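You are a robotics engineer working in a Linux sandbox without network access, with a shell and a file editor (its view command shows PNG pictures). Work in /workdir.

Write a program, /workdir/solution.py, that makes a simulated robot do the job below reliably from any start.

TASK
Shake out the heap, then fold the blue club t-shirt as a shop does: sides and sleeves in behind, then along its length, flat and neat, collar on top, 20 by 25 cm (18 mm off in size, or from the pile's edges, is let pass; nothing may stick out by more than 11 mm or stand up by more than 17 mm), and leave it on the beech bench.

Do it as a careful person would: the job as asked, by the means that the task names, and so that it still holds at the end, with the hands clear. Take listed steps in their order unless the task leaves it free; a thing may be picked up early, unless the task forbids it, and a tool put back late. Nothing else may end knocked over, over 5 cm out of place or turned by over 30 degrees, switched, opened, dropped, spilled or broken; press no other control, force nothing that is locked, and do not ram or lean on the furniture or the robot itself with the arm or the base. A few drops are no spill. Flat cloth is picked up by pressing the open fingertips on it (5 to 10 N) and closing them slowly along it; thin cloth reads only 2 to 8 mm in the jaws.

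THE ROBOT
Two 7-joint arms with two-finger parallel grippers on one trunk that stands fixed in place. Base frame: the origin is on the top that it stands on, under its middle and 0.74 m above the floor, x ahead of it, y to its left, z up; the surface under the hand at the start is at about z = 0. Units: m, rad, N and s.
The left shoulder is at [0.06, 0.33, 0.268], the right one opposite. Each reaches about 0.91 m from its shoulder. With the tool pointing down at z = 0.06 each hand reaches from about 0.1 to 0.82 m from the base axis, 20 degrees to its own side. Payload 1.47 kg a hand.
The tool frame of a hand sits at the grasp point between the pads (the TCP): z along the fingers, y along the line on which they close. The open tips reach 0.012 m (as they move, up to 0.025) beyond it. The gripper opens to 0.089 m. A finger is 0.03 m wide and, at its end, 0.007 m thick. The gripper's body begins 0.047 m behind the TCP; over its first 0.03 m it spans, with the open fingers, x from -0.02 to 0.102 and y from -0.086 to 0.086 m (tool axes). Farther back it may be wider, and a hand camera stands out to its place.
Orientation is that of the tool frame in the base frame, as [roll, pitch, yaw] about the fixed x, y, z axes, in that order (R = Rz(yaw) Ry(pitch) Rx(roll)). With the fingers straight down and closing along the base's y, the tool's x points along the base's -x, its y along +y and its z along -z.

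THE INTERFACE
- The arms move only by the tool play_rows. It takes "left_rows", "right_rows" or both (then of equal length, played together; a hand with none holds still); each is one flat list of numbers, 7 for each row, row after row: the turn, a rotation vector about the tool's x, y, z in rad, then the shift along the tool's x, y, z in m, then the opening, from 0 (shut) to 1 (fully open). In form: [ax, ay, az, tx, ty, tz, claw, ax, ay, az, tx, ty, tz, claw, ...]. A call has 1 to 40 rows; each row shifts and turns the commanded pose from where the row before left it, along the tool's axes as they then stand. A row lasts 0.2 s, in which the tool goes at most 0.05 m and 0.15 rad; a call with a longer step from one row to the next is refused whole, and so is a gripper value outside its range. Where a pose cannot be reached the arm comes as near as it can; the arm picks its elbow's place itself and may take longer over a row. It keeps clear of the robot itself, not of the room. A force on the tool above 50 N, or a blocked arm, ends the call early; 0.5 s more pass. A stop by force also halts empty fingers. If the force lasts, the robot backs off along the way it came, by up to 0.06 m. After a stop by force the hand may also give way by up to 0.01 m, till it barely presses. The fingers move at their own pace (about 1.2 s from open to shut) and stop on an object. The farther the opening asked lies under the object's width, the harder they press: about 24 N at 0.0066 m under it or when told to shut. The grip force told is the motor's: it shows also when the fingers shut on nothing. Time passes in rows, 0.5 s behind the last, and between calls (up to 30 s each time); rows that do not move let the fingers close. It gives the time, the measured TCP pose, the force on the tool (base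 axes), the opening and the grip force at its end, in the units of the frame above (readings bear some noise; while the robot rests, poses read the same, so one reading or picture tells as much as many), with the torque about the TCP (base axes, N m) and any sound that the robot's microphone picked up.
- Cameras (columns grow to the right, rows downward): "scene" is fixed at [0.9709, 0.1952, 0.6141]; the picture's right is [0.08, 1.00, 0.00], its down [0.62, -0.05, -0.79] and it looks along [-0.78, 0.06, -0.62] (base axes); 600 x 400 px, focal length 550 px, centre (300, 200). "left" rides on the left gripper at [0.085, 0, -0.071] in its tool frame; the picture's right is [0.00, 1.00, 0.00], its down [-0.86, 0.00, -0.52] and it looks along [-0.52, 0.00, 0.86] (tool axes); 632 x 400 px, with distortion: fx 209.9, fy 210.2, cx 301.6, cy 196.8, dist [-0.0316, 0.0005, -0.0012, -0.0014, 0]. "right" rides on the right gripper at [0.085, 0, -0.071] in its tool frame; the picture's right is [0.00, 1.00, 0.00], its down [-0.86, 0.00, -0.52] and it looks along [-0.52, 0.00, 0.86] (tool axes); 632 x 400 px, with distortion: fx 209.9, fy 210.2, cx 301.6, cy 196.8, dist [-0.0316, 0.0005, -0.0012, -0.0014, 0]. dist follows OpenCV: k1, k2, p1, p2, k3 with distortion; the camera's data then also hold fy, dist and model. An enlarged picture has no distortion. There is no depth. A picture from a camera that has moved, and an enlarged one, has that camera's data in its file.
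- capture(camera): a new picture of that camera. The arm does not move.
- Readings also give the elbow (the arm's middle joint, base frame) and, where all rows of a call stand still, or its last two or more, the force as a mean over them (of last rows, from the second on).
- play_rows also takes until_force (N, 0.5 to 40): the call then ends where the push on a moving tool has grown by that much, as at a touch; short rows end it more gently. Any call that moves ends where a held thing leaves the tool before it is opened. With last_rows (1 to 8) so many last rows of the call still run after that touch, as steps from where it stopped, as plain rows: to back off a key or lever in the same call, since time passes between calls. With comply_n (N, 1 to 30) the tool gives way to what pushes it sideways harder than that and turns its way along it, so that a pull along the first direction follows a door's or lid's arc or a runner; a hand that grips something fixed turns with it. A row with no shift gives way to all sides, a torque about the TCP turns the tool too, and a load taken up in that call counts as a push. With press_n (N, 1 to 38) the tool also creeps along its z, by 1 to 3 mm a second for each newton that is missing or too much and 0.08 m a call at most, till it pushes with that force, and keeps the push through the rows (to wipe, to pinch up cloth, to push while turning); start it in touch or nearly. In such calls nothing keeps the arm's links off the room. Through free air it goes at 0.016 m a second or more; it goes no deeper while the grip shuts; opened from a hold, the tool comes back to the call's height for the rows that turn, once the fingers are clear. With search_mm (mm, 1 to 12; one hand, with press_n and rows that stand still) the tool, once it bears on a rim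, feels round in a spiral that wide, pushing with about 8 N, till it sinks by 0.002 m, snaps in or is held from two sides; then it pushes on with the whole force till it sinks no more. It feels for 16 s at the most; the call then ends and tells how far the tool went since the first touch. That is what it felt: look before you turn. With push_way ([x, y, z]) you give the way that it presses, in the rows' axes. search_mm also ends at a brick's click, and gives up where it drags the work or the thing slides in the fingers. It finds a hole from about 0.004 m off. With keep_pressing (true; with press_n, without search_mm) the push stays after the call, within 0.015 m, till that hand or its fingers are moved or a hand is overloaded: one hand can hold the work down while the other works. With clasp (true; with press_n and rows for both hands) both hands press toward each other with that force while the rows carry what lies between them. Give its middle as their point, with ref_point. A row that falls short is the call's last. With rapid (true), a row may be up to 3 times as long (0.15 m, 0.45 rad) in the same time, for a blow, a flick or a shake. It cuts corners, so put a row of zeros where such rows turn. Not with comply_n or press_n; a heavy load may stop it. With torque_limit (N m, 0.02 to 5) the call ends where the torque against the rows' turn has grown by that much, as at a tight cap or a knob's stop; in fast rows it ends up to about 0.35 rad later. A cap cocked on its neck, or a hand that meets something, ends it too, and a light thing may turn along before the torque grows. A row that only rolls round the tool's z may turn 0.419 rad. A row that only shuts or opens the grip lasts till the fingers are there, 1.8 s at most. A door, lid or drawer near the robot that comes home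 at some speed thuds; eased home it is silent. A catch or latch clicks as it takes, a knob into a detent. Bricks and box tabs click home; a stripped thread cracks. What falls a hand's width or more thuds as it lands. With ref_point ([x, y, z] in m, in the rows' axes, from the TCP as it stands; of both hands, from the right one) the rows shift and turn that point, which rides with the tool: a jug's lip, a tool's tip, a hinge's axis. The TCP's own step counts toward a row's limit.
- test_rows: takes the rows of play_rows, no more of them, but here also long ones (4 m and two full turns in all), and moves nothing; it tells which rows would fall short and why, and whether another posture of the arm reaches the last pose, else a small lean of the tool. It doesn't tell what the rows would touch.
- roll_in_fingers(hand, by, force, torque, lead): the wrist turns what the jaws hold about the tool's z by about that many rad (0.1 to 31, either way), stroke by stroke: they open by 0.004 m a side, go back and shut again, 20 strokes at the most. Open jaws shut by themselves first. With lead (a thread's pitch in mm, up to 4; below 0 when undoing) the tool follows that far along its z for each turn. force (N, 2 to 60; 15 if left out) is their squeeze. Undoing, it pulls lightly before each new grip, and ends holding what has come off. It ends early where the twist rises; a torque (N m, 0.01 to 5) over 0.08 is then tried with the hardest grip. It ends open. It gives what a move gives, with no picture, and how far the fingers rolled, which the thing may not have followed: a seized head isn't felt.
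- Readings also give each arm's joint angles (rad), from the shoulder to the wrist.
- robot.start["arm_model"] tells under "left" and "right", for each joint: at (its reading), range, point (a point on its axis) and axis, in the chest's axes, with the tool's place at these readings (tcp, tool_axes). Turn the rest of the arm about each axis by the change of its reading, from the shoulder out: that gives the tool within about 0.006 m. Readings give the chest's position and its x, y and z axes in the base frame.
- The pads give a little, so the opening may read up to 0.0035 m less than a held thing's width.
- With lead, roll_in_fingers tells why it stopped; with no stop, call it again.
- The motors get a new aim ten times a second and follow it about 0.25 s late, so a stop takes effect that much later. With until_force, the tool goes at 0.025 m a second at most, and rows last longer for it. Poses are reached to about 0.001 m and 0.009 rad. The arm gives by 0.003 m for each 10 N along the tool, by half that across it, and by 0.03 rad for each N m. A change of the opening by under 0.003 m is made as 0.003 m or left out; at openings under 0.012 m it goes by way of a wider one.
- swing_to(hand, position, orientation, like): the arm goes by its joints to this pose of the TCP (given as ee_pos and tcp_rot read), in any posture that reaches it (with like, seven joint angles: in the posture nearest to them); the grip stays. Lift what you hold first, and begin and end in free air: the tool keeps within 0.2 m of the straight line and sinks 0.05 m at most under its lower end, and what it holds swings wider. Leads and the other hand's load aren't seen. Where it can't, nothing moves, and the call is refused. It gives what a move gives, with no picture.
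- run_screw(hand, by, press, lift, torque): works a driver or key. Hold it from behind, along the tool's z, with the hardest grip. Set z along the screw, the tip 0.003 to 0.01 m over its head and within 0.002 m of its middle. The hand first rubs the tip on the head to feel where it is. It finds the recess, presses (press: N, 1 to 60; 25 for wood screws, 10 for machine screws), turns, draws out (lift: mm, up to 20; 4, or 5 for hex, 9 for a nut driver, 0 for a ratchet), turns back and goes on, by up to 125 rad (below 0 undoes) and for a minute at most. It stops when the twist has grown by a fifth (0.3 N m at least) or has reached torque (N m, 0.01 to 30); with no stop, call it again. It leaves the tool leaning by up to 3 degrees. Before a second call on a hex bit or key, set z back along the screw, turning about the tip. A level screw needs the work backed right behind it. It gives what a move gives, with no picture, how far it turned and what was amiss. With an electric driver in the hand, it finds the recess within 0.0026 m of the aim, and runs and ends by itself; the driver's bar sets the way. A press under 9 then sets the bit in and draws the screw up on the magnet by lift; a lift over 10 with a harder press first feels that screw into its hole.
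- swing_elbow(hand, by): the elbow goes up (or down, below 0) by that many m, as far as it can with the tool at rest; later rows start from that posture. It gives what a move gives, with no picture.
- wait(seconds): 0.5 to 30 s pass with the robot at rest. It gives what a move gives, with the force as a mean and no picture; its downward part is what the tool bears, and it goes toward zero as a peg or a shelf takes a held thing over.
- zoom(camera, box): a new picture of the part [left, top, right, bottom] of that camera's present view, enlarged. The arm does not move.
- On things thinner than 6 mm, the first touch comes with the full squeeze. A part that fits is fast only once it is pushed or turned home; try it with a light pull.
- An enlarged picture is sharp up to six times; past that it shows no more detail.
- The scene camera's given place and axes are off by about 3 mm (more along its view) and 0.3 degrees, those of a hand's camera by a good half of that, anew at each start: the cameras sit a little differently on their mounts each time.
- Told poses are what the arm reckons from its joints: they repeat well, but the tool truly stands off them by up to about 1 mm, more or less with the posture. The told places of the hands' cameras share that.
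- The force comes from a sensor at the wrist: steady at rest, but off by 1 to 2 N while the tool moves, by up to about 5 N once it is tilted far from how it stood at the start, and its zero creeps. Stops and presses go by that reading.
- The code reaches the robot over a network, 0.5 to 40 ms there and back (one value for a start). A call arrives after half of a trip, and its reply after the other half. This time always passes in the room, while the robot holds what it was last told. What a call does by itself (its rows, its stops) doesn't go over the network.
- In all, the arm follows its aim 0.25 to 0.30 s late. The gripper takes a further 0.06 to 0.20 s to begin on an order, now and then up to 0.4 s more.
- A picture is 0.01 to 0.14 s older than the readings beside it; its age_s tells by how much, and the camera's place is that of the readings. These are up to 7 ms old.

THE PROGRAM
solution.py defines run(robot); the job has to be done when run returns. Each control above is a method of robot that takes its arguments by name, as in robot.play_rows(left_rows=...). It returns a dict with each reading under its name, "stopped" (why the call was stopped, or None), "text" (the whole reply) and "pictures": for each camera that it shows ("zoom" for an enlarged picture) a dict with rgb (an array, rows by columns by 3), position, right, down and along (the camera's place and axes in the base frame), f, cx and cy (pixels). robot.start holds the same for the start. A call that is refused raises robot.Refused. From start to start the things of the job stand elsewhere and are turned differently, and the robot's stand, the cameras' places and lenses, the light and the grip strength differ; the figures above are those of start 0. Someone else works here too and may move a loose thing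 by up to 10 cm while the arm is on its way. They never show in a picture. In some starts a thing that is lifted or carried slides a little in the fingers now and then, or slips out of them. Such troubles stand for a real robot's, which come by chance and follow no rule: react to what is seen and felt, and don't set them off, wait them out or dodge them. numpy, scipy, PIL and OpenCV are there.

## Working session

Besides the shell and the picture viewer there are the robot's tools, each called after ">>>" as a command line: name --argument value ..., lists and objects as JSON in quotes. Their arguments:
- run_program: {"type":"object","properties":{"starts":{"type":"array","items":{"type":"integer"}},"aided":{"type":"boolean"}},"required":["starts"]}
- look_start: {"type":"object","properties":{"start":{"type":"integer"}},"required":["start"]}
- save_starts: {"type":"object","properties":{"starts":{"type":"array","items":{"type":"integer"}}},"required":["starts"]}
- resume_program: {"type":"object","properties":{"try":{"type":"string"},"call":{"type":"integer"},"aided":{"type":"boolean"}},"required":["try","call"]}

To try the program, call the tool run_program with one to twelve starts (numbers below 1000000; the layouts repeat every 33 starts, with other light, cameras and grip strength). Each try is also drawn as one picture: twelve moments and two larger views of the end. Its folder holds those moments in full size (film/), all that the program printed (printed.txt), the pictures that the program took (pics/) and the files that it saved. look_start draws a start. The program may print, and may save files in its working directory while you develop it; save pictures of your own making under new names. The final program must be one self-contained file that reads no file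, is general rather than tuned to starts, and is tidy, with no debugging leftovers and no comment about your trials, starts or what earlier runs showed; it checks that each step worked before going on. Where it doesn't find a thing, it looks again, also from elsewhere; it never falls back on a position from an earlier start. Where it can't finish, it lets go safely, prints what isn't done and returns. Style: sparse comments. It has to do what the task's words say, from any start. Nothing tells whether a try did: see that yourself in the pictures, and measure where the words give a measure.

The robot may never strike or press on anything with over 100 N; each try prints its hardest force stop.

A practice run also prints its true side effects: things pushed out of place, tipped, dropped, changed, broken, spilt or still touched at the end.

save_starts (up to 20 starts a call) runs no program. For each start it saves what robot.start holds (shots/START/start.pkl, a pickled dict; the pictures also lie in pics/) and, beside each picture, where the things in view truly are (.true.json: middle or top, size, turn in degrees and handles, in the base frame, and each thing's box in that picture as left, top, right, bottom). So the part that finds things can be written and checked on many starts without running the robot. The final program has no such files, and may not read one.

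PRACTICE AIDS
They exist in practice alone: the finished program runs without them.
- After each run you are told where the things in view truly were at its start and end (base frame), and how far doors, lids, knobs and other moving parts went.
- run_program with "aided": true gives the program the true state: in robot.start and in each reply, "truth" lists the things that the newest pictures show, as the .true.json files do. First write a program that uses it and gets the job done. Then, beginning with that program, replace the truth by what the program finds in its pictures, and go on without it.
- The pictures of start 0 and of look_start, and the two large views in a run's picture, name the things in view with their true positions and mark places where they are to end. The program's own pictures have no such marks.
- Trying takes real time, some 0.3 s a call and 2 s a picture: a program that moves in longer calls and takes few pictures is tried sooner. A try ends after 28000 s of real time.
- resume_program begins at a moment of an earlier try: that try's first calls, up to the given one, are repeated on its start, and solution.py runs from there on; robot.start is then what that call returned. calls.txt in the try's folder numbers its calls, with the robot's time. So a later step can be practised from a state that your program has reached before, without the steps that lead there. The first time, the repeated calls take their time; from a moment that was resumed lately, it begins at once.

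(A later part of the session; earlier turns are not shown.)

```bash
cd /workdir && cat src/d_ops.py
```

```text
PRESS = 7
# Poses of the left hand from which the bench is viewed; the right hand mirrors them.
SURVEYS = np.array([[pose((0.3, 0.15), 0.48, 0, (0.28, 0), 1), pose((0.42, 0.27), 0.48, 0, (0.45, 0), 1),
                     pose((0.28, 0.59), 0.46, 0.5, (0.1, 0.15), 1)],
                    [pose((0.36, 0.42), 0.48, 0.3, (0.4, 0.2), 1), pose((0.32, 0.2), 0.48, 0, (0, 0), 1),
                     pose((0.45, 0.15), 0.42, -0.4, (0.5, -0.2), 1)]])


def resting(hand, turn=0.25):
    return pose(SHOULDER[hand] + 0.36 * way(turn * SIDE[hand]), 0.33, turn * SIDE[hand], claw=1)


class Handler:
    """Looks at the shirt, picks it up and puts it down."""

    def __init__(self, robot):
        self.arms = Arms(robot)
        self.bench, self.spot, self.held, self.barred = None, None, [], set()
        self.mishaps = Trouble, robot.Refused, ValueError, IndexError, cv2.error

    def survey(self):
        """Maps the bench and finds the shirt on it, from further places if need be."""
        pics = []
        for views in SURVEYS:
            for p in views:
                self.go({h: p * [1, s, 1, s, 1, s, 1] for h, s in SIDE.items()})
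                pics += [self.arms.picture(h) for h in HANDS]
            try:
                self.bench = Bench(pics, self.bench)
            except Trouble:
                continue
            self.spot = self.bench.grid.points()[self.bench.shirt].mean(0)
            return
        raise Stuck("the shirt is not to be seen on the bench")

    def view(self, hand):
        out = self.spot - SHOULDER[hand]
        xy = SHOULDER[hand] + unit(out) * np.clip(norm(out) - 0.03, 0.34, 0.52)
        if norm(xy) < 0.24:
            xy = np.array([np.sqrt(0.24 ** 2 - xy[1] ** 2), xy[1]])
        sight = self.spot - xy - 0.06 * unit(out)
        lean = 0.3 * unit(out) + unit(sight) * np.arctan2(norm(sight), 0.63)
        self.go({other(hand): resting(other(hand)), hand: pose(xy, 0.51, heading(out), lean, 1)})
        return self.arms.picture(hand)

    def go(self, goals):
        travel = self.arms.travel
        return travel(goals) or travel({h: resting(h) for h in HANDS}) and travel(goals)

    def rest(self):
        try:
            self.go({h: resting(h) for h in HANDS})
        except Trouble:
            self.recover()

    def look(self):
        """Views the whole shirt from above with one hand, the other standing aside."""
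        arms, grid = self.arms, Grid(*WORLD, 0.004)
        if self.spot is None:
            self.survey()
        for _ in range(3):
            hand = min(HANDS, key=lambda h: abs(norm(self.spot - SHOULDER[h]) - 0.47))
            whole, self.spot = self.view(hand), None
            found = Shape.find(whole, grid)
            xy, near = grid.points()[found], morph(found, cv2.MORPH_DILATE, 3)
            self.spot = (xy.min(0) + xy.max(0)) / 2
            cut = near & (sample(past_fingers(whole), grid.pixels(whole)) == 0)
            if cut.sum() < 8:
                break
            note("  cut off", cut.sum())  # dev
            self.spot += 0.05 * unit(grid.points()[cut].mean(0) - self.spot)
        pixels = grid.pixels(whole)[near]
        low, size, tile = pixels.min(0), np.ptp(pixels, axis=0), np.array([142, 90])
        count = np.ceil((size - 6) / (tile - 6)).astype(int)
        tiles = []
        for index in np.ndindex(*count):
            corner = low + size / 2 - tile / 2 + (index - (count - 1) / 2) * (tile - 6)
            corner = np.clip(corner, 0, np.array(whole["rgb"].shape[1::-1]) - tile)
            if ((pixels > corner + 3) & (pixels < corner + tile - 3)).all(1).any():
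                tiles.append(arms.zoom(hand, [*corner, *(corner + tile)]))
        shape = Shape(whole, tiles)
        self.looks = getattr(self, "looks", 0) + 1  # dev
        pickle.dump((whole, tiles, getattr(arms, "truth", None)), open(f"look{self.looks:02d}.pkl", "wb"))  # dev
        note("LOOK", self.looks, arms.state["clock"], hand, "area", shape.area, [{k: v for k, v in t.items() if k in ("lies_open", "top_z", "own_corners", "neck") or k == "centre" and "tub" in t["name"]} for t in getattr(arms, "truth", [])])  # dev
        if self.bench.tub_moved([whole, arms.picture(other(hand))]):
            self.survey()
        return shape

    def inspect(self, up):
        """Measures the pile from two places side by side close over it, or else from the usual view."""
        arms, rim = self.arms, np.c_[self.spot + 0.18 * way(np.arange(12) * np.pi / 6), np.full(12, 0.02)]
        for hand in sorted(HANDS, key=lambda h: abs(norm(self.spot - SHOULDER[h]) - 0.55)):
            out = unit(self.spot - SHOULDER[hand])
            xy = SHOULDER[hand] + out * np.clip(norm(self.spot - SHOULDER[hand]) - 0.05, 0.3, 0.68)
            first, second = (pose(xy + s * SIDE[hand] * perp(out), 0.3, heading(out), 0.3 * out, 1) for s in (0.06, -0.06))
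            if (knock(self.bench, np.array([first, second])).any()
                    or not self.go({other(hand): resting(other(hand), 0.9), hand: first}) or not arms.can({hand: [second]})):
                continue
            whole = arms.picture(hand)
            pair = [arms.zoom(hand, framing(whole, rim))]
            arms.move({hand: [second]})
            pair.append(arms.zoom(hand, framing(arms.picture(hand), rim)))
            self.piles = getattr(self, "piles", 0) + 1  # dev
            pickle.dump((whole, pair, up, getattr(arms, "truth", None)), open(f"pile{self.piles:02d}.pkl", "wb"))  # dev
            note("INSPECT", self.piles, arms.state["clock"], hand, [(t["top_z"], norm(np.diff(np.array(t["corners"])[:3, :2], axis=0)).round(3).tolist(), t["corners"], t["own_corners"], t["neck"]) for t in getattr(arms, "truth", []) if "neck" in t])  # dev
            return Pile(Shape(whole, pair, 0.012), up, pair)
        return Pile(self.look(), up)

    def poise(self, ways):
        """Takes the hands over their first poses; gives the ways as the arms can go them from there, or None."""
        for turned in turn_wrists(self.bench, ways)[:2]:
            goals = {h: resting(h, 0.9) for h in HANDS if h not in turned} | hovers(self.bench, part(turned, 0))
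            key = np.round([*goals.values(), *part(turned, -1).values()], 2).tobytes()
            if key in self.barred:
                continue
            self.barred.add(key)
            if self.go(goals) and self.arms.can({h: [lifted(w[0], w[0][2] + 0.04), *w] for h, w in turned.items()}):
                self.barred.remove(key)
                return turned

    def pinch(self, poses, grips, firm=EMPTY):
        """Presses the fingers on the cloth and shuts them; a hand that gathers too little tries again beside that place."""
        arms, weak = self.arms, list(poses)
        for aside, dip in ((0, 0), (-0.008, 0.08), (0.007, 0.04)):
            starts = {h: poses[h] + np.r_[aside * grips[h].ridge, 0, 0, dip * unit(grips[h].shift), 0] for h in weak}
            if aside:
                arms.move({h: [lifted(arms.pose(h), 0.014, p[6])] * 2 for h, p in starts.items()})
            arms.move({h: [lifted(p, p[2] + 0.04), p] for h, p in starts.items()})
            count = 1 + int(max(norm(g.shift) for g in grips.values()) / 0.0072)
            paths = {}
            for hand in weak:
                p = arms.pose(hand)
                paths[hand] = [p] * 4 + [pose(p[:2] + t * grips[hand].shift, p[2], p[3], p[4:6], (1 - t) * p[6])
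                                         for t in np.linspace(0, 1, count + 1)[1:]]
            arms.play(paths, press_n=PRESS)
            note("  gaps", [round(1e3 * arms.gap(h), 1) for h in poses])  # dev
            weak = [h for h in weak if arms.gap(h) < (EMPTY if aside else firm)]
            if not weak:
                return
        raise Trouble("the fingers are empty")

    def check_hold(self, hands):
        if min(self.arms.gap(h) for h in hands) < EMPTY:
            raise Trouble("the fingers are empty")

    def withdraw(self, ways):
        """Goes the last of their ways with the fingers empty, and from there up into free air."""
        ways = {h: [*w, lifted(w[-1], w[-1][2] + 0.06)] for h, w in ways.items()}
        clear = hovers(self.bench, part(ways, -1))
        try:
            self.arms.move({h: [*w, clear[h]] for h, w in ways.items()})
        except Trouble:
            if any(self.arms.pose(h)[2] < CLEAR_Z - 0.04 for h in ways):
                raise

    def release(self, hands, wipe=np.zeros(2), claw=OPEN):
        """Opens the fingers, drawing them along wipe so that the pinched ridge lies down, and lifts them clear."""
        ways = {}
        for hand in hands:
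            p = self.arms.pose(hand)
            z = max(p[2], 0.025 * norm(p[4:6]) + 0.006)
            ways[hand] = [pose(p[:2] + t * wipe, z, p[3], p[4:6], claw) for t in ((0.1, 0.3, 0.65, 1) if wipe.any() else (0,))]
            ways[hand].append(lifted(ways[hand][-1], z + 0.015))
        self.withdraw(ways)

    def shake(self, ways, count):
        def jolts(top):
            low = lifted(top, top[2] - 0.09)
            return [top] + [low, low, top, top] * count

        self.arms.move({h: [*w, *jolts(w[-1])] for h, w in ways.items()}, 0.091)

    @staticmethod
    def cone_way(hand, start, place):
        yaw = heading(place.trail) + np.pi * round((start[3] - heading(place.trail)) / np.pi)
        shaken = placed(place, 0, 0.35)
        toward = shaken - start[:2]
        points = [start, airborne(hand, start[:2] + unit(toward) * min(0.1, norm(toward)), max(start[2], 0.25), start[3]),
                  airborne(hand, shaken, CONE + 0.04, yaw)]
        return points + [airborne(hand, placed(place, 0, behind), z, yaw) for behind, z in CONE_PATH]

    def lay_cone(self, hand, points):
        self.shake({hand: points[1:3]}, 2)
        self.check_hold([hand])
        self.arms.move({hand: points[3:]}, 0.06)
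        self.release([hand])
        self.spot, self.held = (points[3][:2] + points[-1][:2]) / 2, [points[-1][:2]]

    def cone(self, hold, place):
        """Lifts the shirt by one point, shakes it out and trails it along the bench; False if out of reach."""
        (hand, start), = pinch_poses(self.bench, hold.grips)[0].items()
        ways = self.poise({hand: self.cone_way(hand, start, place)})
        if ways:
            self.pinch(part(ways, 0), hold.grips)
            self.lay_cone(hand, ways[hand])
        return bool(ways)

    @staticmethod
    def carry_ways(hold, place, starts, width):
        """The hands' ways from their pinches: up, over to where the cloth is shaken, and down along the hold's path."""
        before, after = (wrap(heading(line) - np.pi / 2) for line in (hold.line, place.across))
        top, turn, shaken = hold.path[0][1], after - before, placed(place, 0, hold.path[0][1] / 2)
        middle = (starts["left"][:2] + starts["right"][:2]) / 2
        ways = {}
        for hand, path in hold.paths(width).items():
            steps = [(middle + share * (shaken - middle) + SIDE[hand] * width / 2 * perp(way(before + turn * share)), z, share)
                     for share, z in ((0.05, top / 2), (0.45, top + 0.02), (0.73, top + 0.03), (1, top + 0.04))]
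            steps += [(placed(place, across, behind), z, 1) for across, behind, z in path]
            poses = [airborne(hand, xy, z, starts[hand][3] + turn * share) for xy, z, share in steps]
            ways[hand] = [starts[hand]] + [lifted(p, max(p[2], 0.005 + 0.025 * norm(p[4:6]))) for p in poses]
        return ways

    def carry(self, hold, place):
        """Lifts the shirt by two points, shakes it out and lays it down at the place; False if out of reach."""
        arms, starts = self.arms, pinch_poses(self.bench, hold.grips)[0]
        span = hold.span if hold.taut else norm(starts["left"][:2] - starts["right"][:2]) + 0.003
        reached = self.poise(self.carry_ways(hold, place, starts, span))
        if not reached:
            return False

        def spanning(width):
            ways = self.carry_ways(hold, place, starts, width)
            return {h: [np.r_[p[:3], q[3], p[4:]] for p, q in zip(ways[h], reached[h])] for h in HANDS}

        self.pinch(part(reached, 0), hold.grips)
        width = min(span, norm(hold.line)) - 0.015 if hold.taut else span
        arms.move(part(spanning(width), slice(1, 5)), 0.08 if hold.taut else 0.045)
        if hold.taut:
            apart = place.across * (span + 0.07 - width) / 2
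            arms.move({h: [arms.pose(h) + np.r_[SIDE[h] * apart, np.zeros(5)]] for h in HANDS}, 0.005, until_force=2.5)
            width = norm(arms.pose("left")[:2] - arms.pose("right")[:2]) - 0.016
            note("  taut", hold.span, norm(hold.line), width + 0.016)  # dev
        ways = spanning(width)
        self.shake(part(ways, slice(4, 5)), hold.shakes)
        self.check_hold(HANDS)
        arms.picture("scene")  # dev
        arms.move({h: [w[5], *w[5:]] for h, w in ways.items()}, 0.045 if hold.taut else 0.035)
        if not hold.taut: [arms.picture(c) for c in ("scene", "left", "right")]  # dev
        self.release(HANDS, -hold.wipe * place.trail)
        self.spot, self.held = placed(place, 0, hold.path[0][1] / 2), [w[-1][:2] for w in ways.values()]
        return True

    def flip(self, fold, plan):
        """Carries an edge over its fold and strokes it flat; False if out of reach."""
        arms, ways = self.arms, self.poise(plan.ways)
        if not ways:
            return False
        self.pinch(part(ways, 0), plan.grips, fold.firm)
        [arms.picture(c) for c in ("left", "right")]  # dev
        ways = {h: [lifted(p, claw=0) for p in w[1:]] for h, w in ways.items()}
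        if fold.kind == "half":
            arms.move(part(ways, slice(3)), 0.025)
            self.check_hold(HANDS)
            arms.picture("scene")  # dev
            seen = [xy for xy in (hem_middle(arms.picture(h), fold.hem, fold.toward) for h in HANDS) if xy is not None]
            hem = np.mean(seen or [fold.hem], 0)
            ways = {h: [fold.following(p, hem) for p in w[3:]] for h, w in ways.items()}
        arms.move(part(ways, slice(-1)), 0.025)
        [arms.picture(c) for c in ("scene", "left", "right")]  # dev
        ahead = np.r_[0.006 * fold.toward, 0, 0, 0, 0, LOOSE]
        strokes = {h: np.linspace(*w[-2:], 4) + ahead for h, w in ways.items()}
        arms.move(part(strokes, slice(1)))
        self.withdraw(part(strokes, slice(1, None)))
        self.spot = fold.hem - LENGTH / 2 * fold.toward if fold.kind == "half" else self.spot + 0.08 * fold.toward
        self.held = []
        return True

    def pat(self, pile, with_fold):
        """Presses the pile flat with the fingertips of one hand; False if out of reach."""
        plans = []
        for hand, (ridge, dislike) in itertools.product(HANDS, ((pile.right, 0), (pile.up, 0.01))):
            poses, cost = upright(self.bench, {hand: (pile.humps(with_fold), 0.006, ridge)})
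            plans.append((cost.mean() + dislike, hand, poses[hand]))
        for _, hand, poses in sorted(plans, key=lambda plan: plan[0]):
            ways = self.poise({hand: [lifted(p, p[2] + 0.012 * norm(p[4:6]), LOOSE) for p in poses]})
            if ways:
                note("PAT", hand, poses[:, :2])  # dev
                self.withdraw({hand: [lifted(p, z) for p in ways[hand] for z in (0.06, 0.02, None, None, 0.06)]})
                return True
        return False

    def drag_tub(self, hand, first, last):
        arms = self.arms
        arms.move({hand: [lifted(first, 0.11)]})
        if arms.move({hand: [first]}, 0.01, until_force=5):
            raise Trouble("the tub's wall is not between the fingers")
        arms.play({hand: [lifted(first, claw=0)]})
        self.check_hold([hand])
        self.bench.tub_home = self.bench.tub_home or self.bench.tub
        arms.move({hand: [last]}, 0.025)
        self.release([hand], claw=0.6)

    def slide_tub(self, goals, worth):
        """Slides the tub by its wall to the goal that is worth most, and maps the bench anew."""
        plans = []
        for cost, hand, first, last in plan_tub(self.bench, goals) if len(goals) else ():
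            cost = cost - worth
            plans.append((cost.min(), hand, [lifted(first, claw=0.6), last[cost.argmin()]]))
        try:
            for cost, hand, points in sorted(plans, key=lambda plan: plan[0])[:8]:
                note("  slide", cost, hand, *points)  # dev
                ways = self.poise({hand: points})
                if ways and abs(ways[hand][1][3] - ways[hand][0][3]) < 0.05:
                    if not self.bench.tub_moved([self.arms.picture(h) for h in HANDS]):
                        self.drag_tub(hand, *ways[hand])
                    break
        except self.mishaps as mishap:
            note("TROUBLE", str(mishap), traceback.format_exc())  # dev
            self.recover()
        self.survey()

    def recover(self):
        """Puts down whatever is still held, and takes the hands clear."""
        arms = self.arms
        holding = [h for h in HANDS if arms.claw[h] < 0.1 and arms.gap(h) > EMPTY and arms.pose(h)[2] > 0.12]
        keeper = max(holding, key=arms.gap, default=None)
        try:
            self.release([h for h in HANDS if h != keeper])
            if keeper:
                arms.travel({other(keeper): resting(other(keeper), 0.9)})
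                for place in plan_cone(self.bench, keeper, HANDS):
                    points = self.cone_way(keeper, arms.pose(keeper), place)
                    if knock(self.bench, np.array(points[1:])).max() < 0.01 and arms.can({keeper: points[1:]}):
                        return self.lay_cone(keeper, points)
                arms.move({keeper: [airborne(keeper, WORK_SPOT, z, arms.pose(keeper)[3]) for z in (0.45, 0.12)]})
                self.release([keeper])
        except self.mishaps as mishap:
            note("recover:", str(mishap), traceback.format_exc())  # dev
            arms.open_hands()
```

```bash
cd /workdir && cat src/b_see.py
```

```text
WORLD = (-0.3, -0.9), (0.95, 0.9)
TUB, TUB_Z = np.array([0.296, 0.226]), 0.085
WIDTH, LENGTH = 0.2, 0.25
LOGO_TO_COLLAR = 0.159
Corner = namedtuple("Corner", "xy out turn")


def project(pic, points):
    d = points - pic["position"]
    depth = np.maximum(d @ pic["along"], 1e-3)
    x, y = d @ pic["right"] / depth, d @ pic["down"] / depth
    if "dist" in pic:
        k1, k2, p1, p2, _ = pic["dist"]
        r2 = np.minimum(x * x + y * y, 6.0)
        k = 1 + k1 * r2 + k2 * r2 * r2
        x, y = x * k + 2 * p1 * x * y + p2 * (r2 + 2 * x * x), y * k + p1 * (r2 + 2 * y * y) + 2 * p2 * x * y
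    return np.stack([pic["f"] * x + pic["cx"], pic.get("fy", pic["f"]) * y + pic["cy"]], -1)


def framing(pic, points):
    """The part of a picture, of its own proportions, that holds these points."""
    pixels, size = project(pic, points), np.array(pic["rgb"].shape[1::-1])
    half = size / 2 * min((np.ptp(pixels, axis=0) / size).max(), 1)
    middle = np.clip((pixels.min(0) + pixels.max(0)) / 2, half, size - half)
    return np.r_[middle - half, middle + half]


class Grid:
    """Square cells on the bench's plane; rows run along x, columns along y."""

    def __init__(self, low, high, cell):
        self.low, self.cell = np.array(low, float), cell
        self.shape = tuple(np.ceil((np.array(high) - self.low) / cell).astype(int))

    def points(self):
        return self.xy(np.moveaxis(np.indices(self.shape, np.float32), 0, -1))

    def xy(self, index):
        return self.low + index * self.cell

    def index(self, xy):
        return (xy - self.low) / self.cell

    def at(self, field, xy):
        i = np.rint(self.index(xy)).astype(int)
        return field[np.clip(i[..., 0], 0, self.shape[0] - 1), np.clip(i[..., 1], 0, self.shape[1] - 1)]

    def pixels(self, pic, z=0.0):
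        xy = self.points()
        return (project(pic, np.dstack([xy, np.full(self.shape, z)])) - 0.5).astype(np.float32)

    def depth(self, mask):
        """Signed distance into the mask."""
        inside, outside = (cv2.distanceTransform(m.astype(np.uint8), cv2.DIST_L2, cv2.DIST_MASK_PRECISE) for m in (mask, ~mask))
        return np.clip((inside - outside) * self.cell, -2, 2)


def sample(image, pixels):
    return cv2.remap(image, pixels[..., 0], pixels[..., 1], cv2.INTER_LINEAR)


def disc(radius):
    return cv2.getStructuringElement(cv2.MORPH_ELLIPSE, (2 * radius + 1, 2 * radius + 1))


def morph(mask, operation, radius):
    return cv2.morphologyEx(mask.astype(np.uint8), operation, disc(radius)) > 0


def largest(mask):
    labels, count = ndimage.label(mask)
    return labels == 1 + np.argmax(np.bincount(labels.ravel())[1:]) if count else mask


def convex(mask):
    hull = cv2.convexHull(cv2.findNonZero(mask.astype(np.uint8)))
    return cv2.fillConvexPoly(np.zeros(mask.shape, np.uint8), hull, 1) > 0


def logs(rgb, blur):
    return np.log(cv2.GaussianBlur(rgb.astype(np.float32), (0, 0), blur) + 4)


def blueness(rgb, blur=0.8):
    light = logs(rgb, blur)
    return light[..., 2] - light[..., 0]


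def past_fingers(pic):
    """Where a hand's camera sees past its own open gripper."""
    mask = np.ones(pic["rgb"].shape[:2], np.uint8)
    outline = [(0, 400), (0, 385), (110, 315), (195, 222), (228, 222), (235, 275), (195, 342), (412, 342),
               (370, 275), (375, 222), (408, 222), (490, 315), (632, 385), (632, 400)]
    cv2.fillPoly(mask, [np.array(outline)], 0)
    return mask


def find_tub(pics, allowed, known=None):
    """Fits the tub's bright rim round a pale inside: (match, middle, turn), and the match at the known place."""
    grid = Grid(*WORLD, 0.004) if known is None else Grid(known[0] - 0.35, known[0] + 0.35, 0.004)
    rim, pale, count = (np.zeros(grid.shape, np.float32) for _ in range(3))
    for pic in pics:
        pixels = grid.pixels(pic, TUB_Z)
        seen = sample(past_fingers(pic), pixels) > 0
        light = logs(pic["rgb"], 0.7)[..., 2]
        ridge = np.clip(light - cv2.morphologyEx(light, cv2.MORPH_OPEN, disc(3)), 0, 0.15) / 0.15
        blue = sample(blueness(pic["rgb"], 2), pixels)
        wood = np.percentile(blue[seen], 30) if seen.any() else 0
        rim += seen * sample(ridge, pixels)
        pale += seen * (blue > wood + 0.2) * (blue < wood + 0.8)
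        count += seen
    rim, pale = cv2.GaussianBlur(rim / np.maximum(count, 1), (0, 0), 0.8), pale / np.maximum(count, 1)
    offsets = (np.moveaxis(np.indices((111, 111)), 0, -1) - 55) * grid.cell
    best, stayed, possible = (-np.inf, None, None), 0, allowed(grid.points())
    for turn in np.radians(np.arange(0, 180, 2)):
        out = beyond_tub(offsets, turn)
        line, inside, round_it = np.exp(-(out / 0.003) ** 2), out < -0.04, (out > 0.01) & (out < 0.025)
        score = possible * (cv2.filter2D(rim, -1, line / line.sum() - round_it / round_it.sum())
                            + 0.3 * cv2.filter2D(pale, -1, inside / inside.sum() - round_it / round_it.sum()))
        i = np.unravel_index(np.argmax(score), score.shape)
        if score[i] > best[0]:
            best = score[i], grid.xy(np.array(i)), turn
        if known is not None and abs(np.sin(turn - known[1])) < 0.05:
            stayed = max(stayed, score[norm(grid.points() - known[0]) < 0.01].max())
    return best, stayed


def beyond_tub(offsets, turn):
    return (np.abs(offsets @ np.array([way(turn), perp(way(turn))]).T) - TUB / 2).max(-1)


def surfaces(pic, grid, shirt):
    """Where a picture shows the bench's wood or the shirt, the floor's redder wood, and other things."""
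    pixels = grid.pixels(pic)
    light = sample(logs(pic["rgb"], 1.2), pixels)
    seen = (sample(past_fingers(pic), pixels) > 0) & (light[..., 0] > np.log(30))
    rg, gb = light[..., 0] - light[..., 1], light[..., 1] - light[..., 2]
    blue, outside = seen & (rg + gb < -0.15), -grid.depth(shirt)
    ring = seen & (outside > 0.02) & (outside < 0.12) & (gb > 0.15)
    if ring.sum() < 100:
        return np.zeros((3, *grid.shape), bool)
    ring &= gb > 0.7 * np.percentile(gb[ring], 80)
    tint = gb - np.median(gb[ring])
    red = rg - 0.5 * gb
    red = cv2.GaussianBlur(red - np.median(red[ring]), (0, 0), 1.2)
    wood = seen & (tint > -0.13) & (tint < 0.2) & (red < 0.04) & (red > -0.08)
    floor = seen & (tint > -0.1) & (tint < 0.3) & (red >= 0.04) & (red < 0.25)
    return np.array([wood | blue, morph(floor, cv2.MORPH_OPEN, 2), seen & ~wood & ~floor & ~blue])


def blue_cells(pic, grid):
    pixels = grid.pixels(pic, 0.004)
    return (sample(blueness(pic["rgb"]), pixels) > 0.15) & (sample(past_fingers(pic), pixels) > 0)


class Bench:
    """A map of the bench: where cloth may lie, and what the hands must keep off."""

    def __init__(self, pics, earlier=None):
        grid = self.grid = Grid(*WORLD, 0.005)
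        xy = grid.points()
        self.shirt = largest(morph(sum(blue_cells(pic, grid) for pic in pics) >= 2, cv2.MORPH_OPEN, 1))
        if self.shirt.sum() * grid.cell ** 2 < 0.006:
            raise Trouble("the shirt is not in view")
        votes = np.array([surfaces(pic, grid, self.shirt) for pic in pics])
        self.top = earlier.top if earlier else convex(self.open_top(votes))
        self.top_field, self.shunned = grid.depth(self.top), earlier.shunned if earlier else []
        (match, *place), _ = find_tub(pics, self.holds_tub)
        note("TUB", match, place[0], np.degrees(place[1]))  # dev
        self.tub, self.tub_home = place if match > 0.17 else None, earlier and earlier.tub_home
        self.body = (norm(xy) < 0.06) | (norm(xy - SHOULDER["left"]) < 0.07) | (norm(xy - SHOULDER["right"]) < 0.07)
        taken = self.body.copy()
        if self.tub:
            taken |= beyond_tub(xy - place[0], place[1]) < 0.004
            for vote, pic in zip(votes, pics):
                ray = (pic["position"][:2] - xy) / pic["position"][2]
                vote &= np.min([beyond_tub(xy + z * ray - place[0], place[1]) for z in (0, TUB_Z / 2, TUB_Z)], 0) > 0.006
        free = self.open_top(votes)
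        void = morph(~free & votes[:, :2].any((0, 1)), cv2.MORPH_OPEN, 7)
        self.free, self.solid = free & self.top & ~taken, morph(~free & ~void, cv2.MORPH_OPEN, 2) | taken
        self.wall_field = grid.depth(~morph(self.solid & ~self.top, cv2.MORPH_OPEN, 8))
        self.room_field, self.air_field = grid.depth(self.free), grid.depth(~self.solid)

    def open_top(self, votes):
        wood, floor, other = votes.sum(0)
        free = morph((2 * wood > other) & (wood > floor), cv2.MORPH_CLOSE, 2) | self.shirt
        labels, _ = ndimage.label(morph(free, cv2.MORPH_OPEN, 5))
        return labels == 1 + np.bincount(labels[self.shirt], minlength=2)[1:].argmax()

    def holds_tub(self, xy):
        return self.grid.at(self.top_field, xy) > 0.08

    def tub_places(self, pile=None):
        """Where the tub could be slid to in a straight line without meeting anything."""
        middle, turn = self.tub
        xy = self.grid.points()
        cloth = pile.holds(xy) if pile else self.shirt
        clear = (self.free | (beyond_tub(xy - middle, turn) < 0.08)) & self.top & ~cloth & ~self.body
        offsets = (np.moveaxis(np.indices((91, 91)), 0, -1) - 45) * self.grid.cell
        fits = cv2.erode(clear.astype(np.uint8), (beyond_tub(offsets, turn) < 0.005).astype(np.uint8), borderValue=0) > 0
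        places = xy[::2, ::2][fits[::2, ::2]]
        fits |= norm(xy - middle) < 0.04
        return places[self.grid.at(fits, middle + np.linspace(0, 1, 20)[:, None, None] * (places - middle)).all(0)]

    def in_tubs_place(self, xy):
        """How far the points reach into the place that the tub is to go back to."""
        return -beyond_tub(xy - self.tub_home[0], self.tub_home[1]) if self.tub_home else np.full(xy.shape[:-1], -1.0)

    def tub_moved(self, pics):
        if self.tub is None:
            return False
        (match, middle, _), stayed = find_tub(pics, lambda xy: norm(xy - self.tub[0]) < 0.13, self.tub)
        note("  tub check", match, stayed, middle - self.tub[0])  # dev
        return match > 0.2 and stayed < 0.65 * match

    def room(self, xy):
        return self.grid.at(self.room_field, xy)

    def air(self, xy):
        return self.grid.at(self.air_field, xy)

    def wall(self, xy):
        return self.grid.at(self.wall_field, xy)


def hem_middle(pic, hem, toward):
    """The middle of the folded strip's end, sought near hem; None if that does not show."""
    along, across = np.arange(-0.11, 0.07, 0.001), np.arange(-0.16, 0.16, 0.001)
    xy = hem + along[:, None, None] * toward + col(across) * perp(toward)
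    pixels = project(pic, np.dstack([xy, np.full(xy.shape[:2], 0.005)])) - 0.5
    cloth = largest(sample(blueness(pic["rgb"]), pixels.astype(np.float32)) > 0.15)
    end = int(np.percentile(cloth[:, np.abs(across) < 0.06].sum(0), 30))
    if not 45 < end < len(along) - 5:
        return None
    sides = across[cloth[end - 40:end - 10].mean(0) > 0.5]
    note("  hem", along[end], sides[[0, -1]] if len(sides) else None)  # dev
    if 170 < len(sides) < 250:
        return hem + along[end] * toward + sides.mean() * perp(toward)


class Shape:
    """The shirt as seen from above: its mask, and its outline anticlockwise in steps of STEP."""
    STEP = 0.002

    def __init__(self, whole, tiles, z=0.004):
        coarse = Grid(*WORLD, 0.004)
        xy = coarse.points()[self.find(whole, coarse)]
        grid = self.grid = Grid(xy.min(0) - 0.03, xy.max(0) + 0.03, 0.0005)
        total = sample(whole["rgb"], grid.pixels(whole, z)).astype(np.float32) * 1e-3
        weight = np.full(grid.shape, 1e-3, np.float32)
        for tile in tiles:
            pixels = grid.pixels(tile, z)
            rows, cols = tile["rgb"].shape[:2]
            inside = np.minimum(np.minimum(pixels[..., 0], cols - 1 - pixels[..., 0]),
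                                np.minimum(pixels[..., 1], rows - 1 - pixels[..., 1]))
            share = np.clip((inside - 2) / 20, 0, 1)
            total += sample(tile["rgb"], pixels) * share[..., None]
            weight += share
        self.rgb = total / weight[..., None]
        self.blue = blueness(self.rgb, 1.5)
        share = np.interp(self.blue, np.percentile(self.blue, (10, 90)), (0, 1))
        mask = largest(morph(morph(share > 0.5, cv2.MORPH_OPEN, 2), cv2.MORPH_CLOSE, 8))
        lettering = morph((share > 0.27) & ~mask & convex(mask) & (grid.depth(mask) > -0.015), cv2.MORPH_OPEN, 3)
        self.mask = ndimage.binary_fill_holes(largest(morph(mask | lettering, cv2.MORPH_CLOSE, 8)))
        self.area = self.mask.sum() * grid.cell ** 2
        self.middle = grid.xy(np.array(ndimage.center_of_mass(self.mask)))
        self.depth_field = grid.depth(self.mask)
        ring = cv2.findContours(self.mask.astype(np.uint8), cv2.RETR_EXTERNAL, cv2.CHAIN_APPROX_NONE)[0][0]
        ring = ndimage.gaussian_filter1d(grid.xy(ring[:, 0, ::-1]), 3, axis=0, mode="wrap")
        if dot(perp(ring), np.roll(ring, -1, 0)).sum() < 0:
            ring = ring[::-1]
        self.outline = resample(ring, self.STEP)
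        self.out = outward(self.outline, 3)
        self.corners = self.find_corners()
        xy, inside = grid.points()[::8, ::8], self.depth_field[::8, ::8] > 0.004
        light = logs(self.rgb, 1.5)
        tint = light[::8, ::8] - np.median(light[self.mask], 0)
        self.cells = xy[::2, ::2][inside[::2, ::2]]
        self.orange = xy[inside & (tint[..., 0] > 0.35) & (tint[..., 2] < 0.02)]
        self.white = xy[inside & (tint[..., 0] > 0.5) & (tint[..., 2] > 0.1)]

    @staticmethod
    def find(pic, grid):
        mask = largest(morph(blue_cells(pic, grid), cv2.MORPH_OPEN, 1))
        if mask.sum() * grid.cell ** 2 < 0.006:
            raise Trouble("the shirt is not in view")
        return mask

    def depth(self, xy):
        return self.grid.at(self.depth_field, xy)

    def find_corners(self, reach=0.03, least=0.6):
        k = int(reach / self.STEP)
        before = unit(self.outline - np.roll(self.outline, k, 0))
        after = unit(np.roll(self.outline, -k, 0) - self.outline)
        turn = wrap(heading(after) - heading(before))
        peaks = np.flatnonzero((turn >= min(least, turn.max())) & (turn == ndimage.maximum_filter1d(turn, k + 1, mode="wrap")))
        return [Corner(self.outline[i], unit(before[i] - after[i]), turn[i]) for i in peaks]


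class Box:
    """The rectangle that a folded shirt fills, with up toward the collar, and how neatly it does."""

    def __init__(self, shape, up):
        turn = heading(up)
        for slack in (0.6, 0.2, 0.1):
            off = wrap(4 * (heading(shape.out) - turn)) / 4
            turn += np.average(off, weights=np.exp(-(off / slack) ** 2))
        self.up, self.right = way(turn), -perp(way(turn))
        own, out = (v @ np.array([self.right, self.up]).T for v in (shape.outline, shape.out))
        edges = [s * own[s * out[:, k] > min(0.8, 0.9 * (s * out[:, k]).max()), k] for k in (0, 1) for s in (-1, 1)]
        left, right, low, high = (np.percentile(e, 60) for e in edges)
        self.size = np.array([left + right, low + high])
        self.middle = (right - left) / 2 * self.right + (high - low) / 2 * self.up
        self.outline = own - [(right - left) / 2, (high - low) / 2]
        self.proud = np.r_[-self.outline.min(0), self.outline.max(0)] - np.tile(self.size / 2, 2)
        self.filled = shape.area / self.size.prod()

    def at(self, u, v):
        return self.middle + u * self.right + v * self.up

    def holds(self, xy):
        return (np.abs((xy - self.middle) @ np.array([self.right, self.up]).T) < self.size / 2).all(-1)


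def relief(pair, grid, inside):
    """The height of each cell, found by matching the cloth's grain in two views."""
    def mean(field, blur=4):
        return cv2.GaussianBlur(field, (0, 0), blur)

    grains = [light - mean(light, 6) for light in (logs(pic["rgb"], 1).sum(-1) for pic in pair)]
    levels, match = np.arange(-0.01, 0.08, 0.001), []
    for z in levels:
        a, b = (sample(grain, grid.pixels(pic, z)) for grain, pic in zip(grains, pair))
        match.append(mean(inside * np.clip(a * b / np.sqrt(mean(a * a) * mean(b * b) + 1e-12), -2, 2)))
    around = ndimage.maximum_filter1d([mean(m, 12) for m in match], 9, axis=0)
    best = np.argmax(match + 2 * ndimage.gaussian_filter1d(around, 3, axis=0), 0)
    best = cv2.medianBlur(best.astype(np.uint8), 13)
    smooth = largest(inside & (cv2.morphologyEx(best, cv2.MORPH_GRADIENT, disc(3)) < 9))
    return np.where(smooth, levels[best], np.median(levels[best][smooth]))


class Pile(Box):
    """The folded shirt: how far its collar is from the middle of its top edge, and how far each part stands up."""
    BLUR = 0.003     # how much larger than it is the pile looks

    def __init__(self, shape, up, pair=None):
        super().__init__(shape, up)
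        axes = np.array([self.right, self.up]).T
        logo = (shape.orange - self.middle) @ axes
        self.collar = np.full(2, np.inf)
        if len(logo) > 20:
            self.collar = np.percentile(logo, (3, 97), axis=0).mean(0) + [0, LOGO_TO_COLLAR - self.size[1] / 2]
        grid = Grid(self.middle - 0.17, self.middle + 0.17, 0.001)
        depth = shape.depth(grid.points())
        inside = depth > 0.016
        z = (relief(pair, grid, depth > 0.01) if pair else np.zeros(grid.shape))[inside]
        self.cells, self.rise = (grid.points()[inside] - self.middle) @ axes, z - np.median(z)
        self.off_size = np.abs(self.size - self.BLUR - [WIDTH, LENGTH]).max()
        note("PILE size", self.size, "proud", self.proud, "filled", self.filled, "collar", self.collar, "height", np.median(z), self.rise.max())  # dev

    def flaw(self):
        """The worst of its measures, as a share of what is let pass."""
        return max(self.off_size / 0.018, self.proud.max() / 0.011, self.rise.max() / 0.017,
                   np.abs(self.collar).max() / 0.018)

    def humps(self, with_fold):
        """Where to pat: wherever it stands up, and then along the fold."""
        limit = self.size / 2 - 0.02
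        fold = [(u, -limit[1]) for u in np.linspace(-1, 1, 6) * limit[0] if with_fold]
        spots, rise = [], np.where(with_fold & (self.cells[:, 1] < 0.02 - limit[1]), 0, self.rise)
        while not spots or len(spots) < 10 - len(fold) and rise.max() > 0.002:
            top = self.cells[rise.argmax()]
            spots.append(np.clip(top, -limit, limit))
            rise[norm(self.cells - top) < 0.035] = 0
        return np.array([self.at(*uv) for uv in sorted(spots, key=lambda uv: -uv[1]) + fold])
```

```bash
cd /workdir && cat src/a_base.py
```

```text
import pickle, time, traceback  # dev
import itertools
import re
from collections import namedtuple
from functools import lru_cache

import cv2
import numpy as np
from scipy import ndimage
from scipy.spatial.transform import Rotation

HANDS = ("left", "right")
SIDE = {"left": 1, "right": -1}
SHOULDER = {h: np.array([0.06, 0.33 * s]) for h, s in SIDE.items()}
SHOULDER_Z = 0.268
TIP = 0.025          # shut fingertips beyond the TCP
ARM = 0.625          # longest comfortable span from shoulder to wrist
WRIST_TURN = 2.85    # most yaw of a hand from its arm's heading
CLEAR_Z = 0.16       # fingertip height for travel
UP = np.array([0.0, 0.0, 1.0])
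LOG, T0 = open("log.txt", "a"), time.time()  # dev
def note(*a): print(f"[{time.time() - T0:.0f}]", *[np.round(x, 3).tolist() if isinstance(x, (np.ndarray, float)) else x for x in a], file=LOG, flush=True)  # dev


class Trouble(Exception):
    """A step went wrong in a way that a fresh look may mend."""


class Short(Trouble):
    """An arm could not come to the pose of some row."""

    def __init__(self, row):
        super().__init__("a hand fell short")
        self.row = row


class Stuck(Exception):
    """The job cannot go on."""


def norm(v):
    return np.linalg.norm(v, axis=-1)


def col(v):
    return np.asarray(v, float)[..., None]


def unit(v):
    return v / col(norm(v) + 1e-12)


def heading(v):
    return np.arctan2(v[..., 1], v[..., 0])


def way(angle):
    return np.stack([np.cos(angle), np.sin(angle)], -1)


def perp(v):
    return np.stack([-v[..., 1], v[..., 0]], -1)


def dot(a, b):
    return (a * b).sum(-1)


def wrap(angle):
    return (angle + np.pi) % (2 * np.pi) - np.pi


def over(value, limit):
    return np.maximum(value - limit, 0)


def pose(xy, z, yaw, lean=(0, 0), claw=0.0):
    """Fingertips at xy, z; the camera on the side that yaw points to; the fingers swung toward lean."""
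    parts = np.asarray(xy, float), col(z), col(yaw), np.asarray(lean, float), col(claw)
    shape = np.broadcast_shapes(*(p.shape[:-1] for p in parts))
    return np.concatenate([np.broadcast_to(p, shape + p.shape[-1:]) for p in parts], -1)


def lifted(p, z=None, claw=None):
    return np.array([*p[:2], p[2] if z is None else z, *p[3:6], p[6] if claw is None else claw])


def tool(p):
    turn = Rotation.from_rotvec([p[5], -p[4], 0]) * Rotation.from_rotvec(UP * p[3])
    axes = turn.as_matrix() * [1, -1, -1]
    return p[:3] - TIP * axes[:, 2], axes


@lru_cache(None)
def easy_tilts(z):
    """For each centimetre of reach, the least outward tilt at which an arm is neither stretched nor cramped."""
    tilts = np.array(sorted(np.arange(-0.8, 1.21, 0.02), key=abs))
    reach = col(np.arange(100) / 100) - 0.272 * np.sin(tilts) - 0.076 * np.cos(tilts)
    height = z + 0.272 * np.cos(tilts) - 0.076 * np.sin(tilts) - SHOULDER_Z
    return tilts[np.argmin(over(np.hypot(reach, height), ARM - 0.015) + over(0.26, reach), 1)]


def airborne(hand, xy, z, yaw=0.0):
    out = xy - SHOULDER[hand]
    tilt = np.interp(100 * norm(out), np.arange(100), easy_tilts(round(float(z), 2)))
    return pose(xy, z, yaw, unit(out) * col(tilt))


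def other(hand):
    return HANDS[hand == "left"]


def part(ways, index):
    return {h: w[index] for h, w in ways.items()}


class Arms:
    def __init__(self, robot):
        self.robot = robot
        self.state = robot.start
        self.claw = {h: min(self.gap(h) / 0.089, 1.0) for h in HANDS}

    def gap(self, hand):
        return self.state[hand + "_finger_gap"]

    def force(self, hand):
        return np.array(self.state[hand + "_force"])

    def joints(self, hand):
        return np.array(self.state[hand + "_joint angles"])

    def frame(self, hand):
        return (np.array(self.state[hand + "_ee_pos"]),
                Rotation.from_euler("xyz", self.state[hand + "_tcp_rot"]).as_matrix())

    def pose(self, hand):
        tcp, axes = self.frame(hand)
        tip, along = tcp + TIP * axes[:, 2], axes[:, 2]
        lean = unit(along[:2]) * np.arccos(np.clip(-along[2], -1, 1))
        yaw = heading(Rotation.from_rotvec([-lean[1], lean[0], 0]).apply(axes[:, 0]))
        rough = heading(tip[:2] - SHOULDER[hand]) + SIDE[hand] * self.joints(hand)[6]
        return pose(tip[:2], tip[2], rough + wrap(yaw - rough), lean, self.claw[hand])

    def is_at(self, hand, p):
        now = self.pose(hand)
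        return norm(now[:3] - p[:3]) < 0.012 and abs(now[3] - p[3]) < 0.2

    def rows(self, hand, path):
        tcp, axes = self.frame(hand)
        rows = []
        for p in path:
            to, turned = tool(p)
            rows += [*Rotation.from_matrix(axes.T @ turned).as_rotvec(), *(axes.T @ (to - tcp)), p[6]]
            tcp, axes = to, turned
        return [float(v) for v in rows]

    def play(self, paths, **options):
        """Plays one pose a row; tells why the call stopped early, if it did."""
        count = len(next(iter(paths.values())))
        for first in range(0, count, 40):
            some = part(paths, slice(first, first + 40))
            self.state = self.robot.play_rows(**{h + "_rows": self.rows(h, p) for h, p in some.items()}, **options)
            self.claw.update({h: p[-1][6] for h, p in some.items()})
            note("   play", self.state["clock"], count, options, *[x for h in paths for x in (h[0], self.pose(h)[:3], self.gap(h), self.force(h), self.joints(h).round(1), round(self.state[h + '_elbow'][0], 2))], self.state["stopped"] or "")  # dev
            short = re.search(r"out of reach\D*(\d*)", self.state["text"])
            if short: note("   !!", [l for l in self.state["text"].split("\n") if "out of reach" in l])  # dev
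            if short and not all(self.is_at(h, p[-1]) for h, p in some.items()):
                raise Short(first + int(short[1] or 1) - 1)
            if self.state["stopped"]:
                if "until_force" not in options or "limit" in self.state["stopped"] or "blocked" in self.state["stopped"]:
                    raise Trouble(self.state["stopped"])
                return self.state["stopped"]

    def paths(self, ways, step, turn):
        """Cuts equally many waypoints for each hand into rows; also tells which waypoint each row leads to."""
        points = {h: [self.pose(h), *w] for h, w in ways.items()}
        paths, leads = {h: [] for h in ways}, []
        for i in range(len(next(iter(ways.values())))):
            legs = {h: p[i + 1] - p[i] for h, p in points.items()}
            count = max(max(norm(d[:3]) / step, (abs(d[3]) + norm(d[4:6])) / turn) for d in legs.values())
            count = max(1, int(np.ceil(count)))
            leads += [i] * count
            for h, leg in legs.items():
                paths[h] += [lifted(points[h][i] + leg * k / count, claw=points[h][i + 1][6])
                             for k in range(1, count + 1)]
        return paths, leads

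    def move(self, ways, step=0.045, **options):
        """Goes through the waypoints, leaving out any but the last that stays out of reach with the elbows raised."""
        if step > 0.045:
            options["rapid"] = True
        raised = False
        while True:
            paths, leads = self.paths(ways, step, 0.3 if step > 0.045 else 0.13)
            try:
                return self.play(paths, **options)
            except Short as short:
                skip = raised or not self.raise_elbows(ways)
                ahead, raised = leads[short.row] + skip, True
                if ahead > leads[-1]:
                    raise
                ways = part(ways, slice(ahead, None))

    def raise_elbows(self, hands):
        drooping = [h for h in hands if abs(self.joints(h)[2]) > 0.6]
        for hand in drooping:
            try:
                self.state = self.robot.swing_elbow(hand=hand, by=0.2)
                note("   elbow", hand, self.joints(hand).round(1), self.state["text"][:200])  # dev
            except self.robot.Refused:
                continue
        return bool(drooping)

    def can(self, ways):
        paths, _ = self.paths(ways, 0.15, 0.7)
        try:
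            reply = self.robot.test_rows(**{h + "_rows": self.rows(h, p[:40]) for h, p in paths.items()})
        except self.robot.Refused as refusal:
            note("   test refused", str(refusal))  # dev
            return False
        if "fall short" in reply["text"]: note("   test:", reply["text"])  # dev
        return "would fall short" not in reply["text"]

    def swing(self, hand, p):
        """Goes by the joints, ending with the elbow over the arm's own line; False if the robot refuses."""
        now, joints = self.pose(hand), self.joints(hand)
        if norm(now[:3] - p[:3]) < 0.004 and norm(now[3:6] - p[3:6]) < 0.03 and abs(joints[2]) < 0.5:
            return True
        tcp, axes = tool(p)
        out = heading(p[:2] - SHOULDER[hand])
        like = np.array([-SIDE[hand] * out, -0.3, 0, 1.9, 0, 1.3, SIDE[hand] * (p[3] - out)])
        try:
            self.state = self.robot.swing_to(hand=hand, position=tcp.tolist(), like=like.tolist(),
                                             orientation=Rotation.from_matrix(axes).as_euler("xyz").tolist())
        except self.robot.Refused as refusal:
            note("   swing refused", hand, p, str(refusal))  # dev
            return False
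        note("   swing", self.state["clock"], hand[0], self.pose(hand), self.joints(hand).round(1), self.state["stopped"] or "")  # dev
        if self.state["stopped"]:
            raise Trouble(self.state["stopped"])
        return True

    def travel(self, goals):
        """Takes the hands through free air to their goals, whichever can go first."""
        waiting = [h for h, p in goals.items() if not self.swing(h, p)]
        if waiting and (len(waiting) == len(goals) or not self.swing(waiting[0], goals[waiting[0]])):
            return False
        claws = {h: [lifted(self.pose(h), claw=p[6])] for h, p in goals.items() if abs(p[6] - self.claw[h]) > 0.05}
        if claws:
            self.play(claws)
        return True

    def open_hands(self):
        self.state = self.robot.play_rows(**{h + "_rows": [0, 0, 0, 0, 0, 0, 0.5] for h in HANDS})
        self.claw = dict.fromkeys(HANDS, 0.5)

    def picture(self, camera):
        reply = self.robot.capture(camera=camera)
        if "truth" in reply: self.truth = reply["truth"]  # dev
        return reply["pictures"][camera]

    def zoom(self, camera, box):
        return self.robot.zoom(camera=camera, box=[int(v) for v in box])["pictures"]["zoom"]
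```

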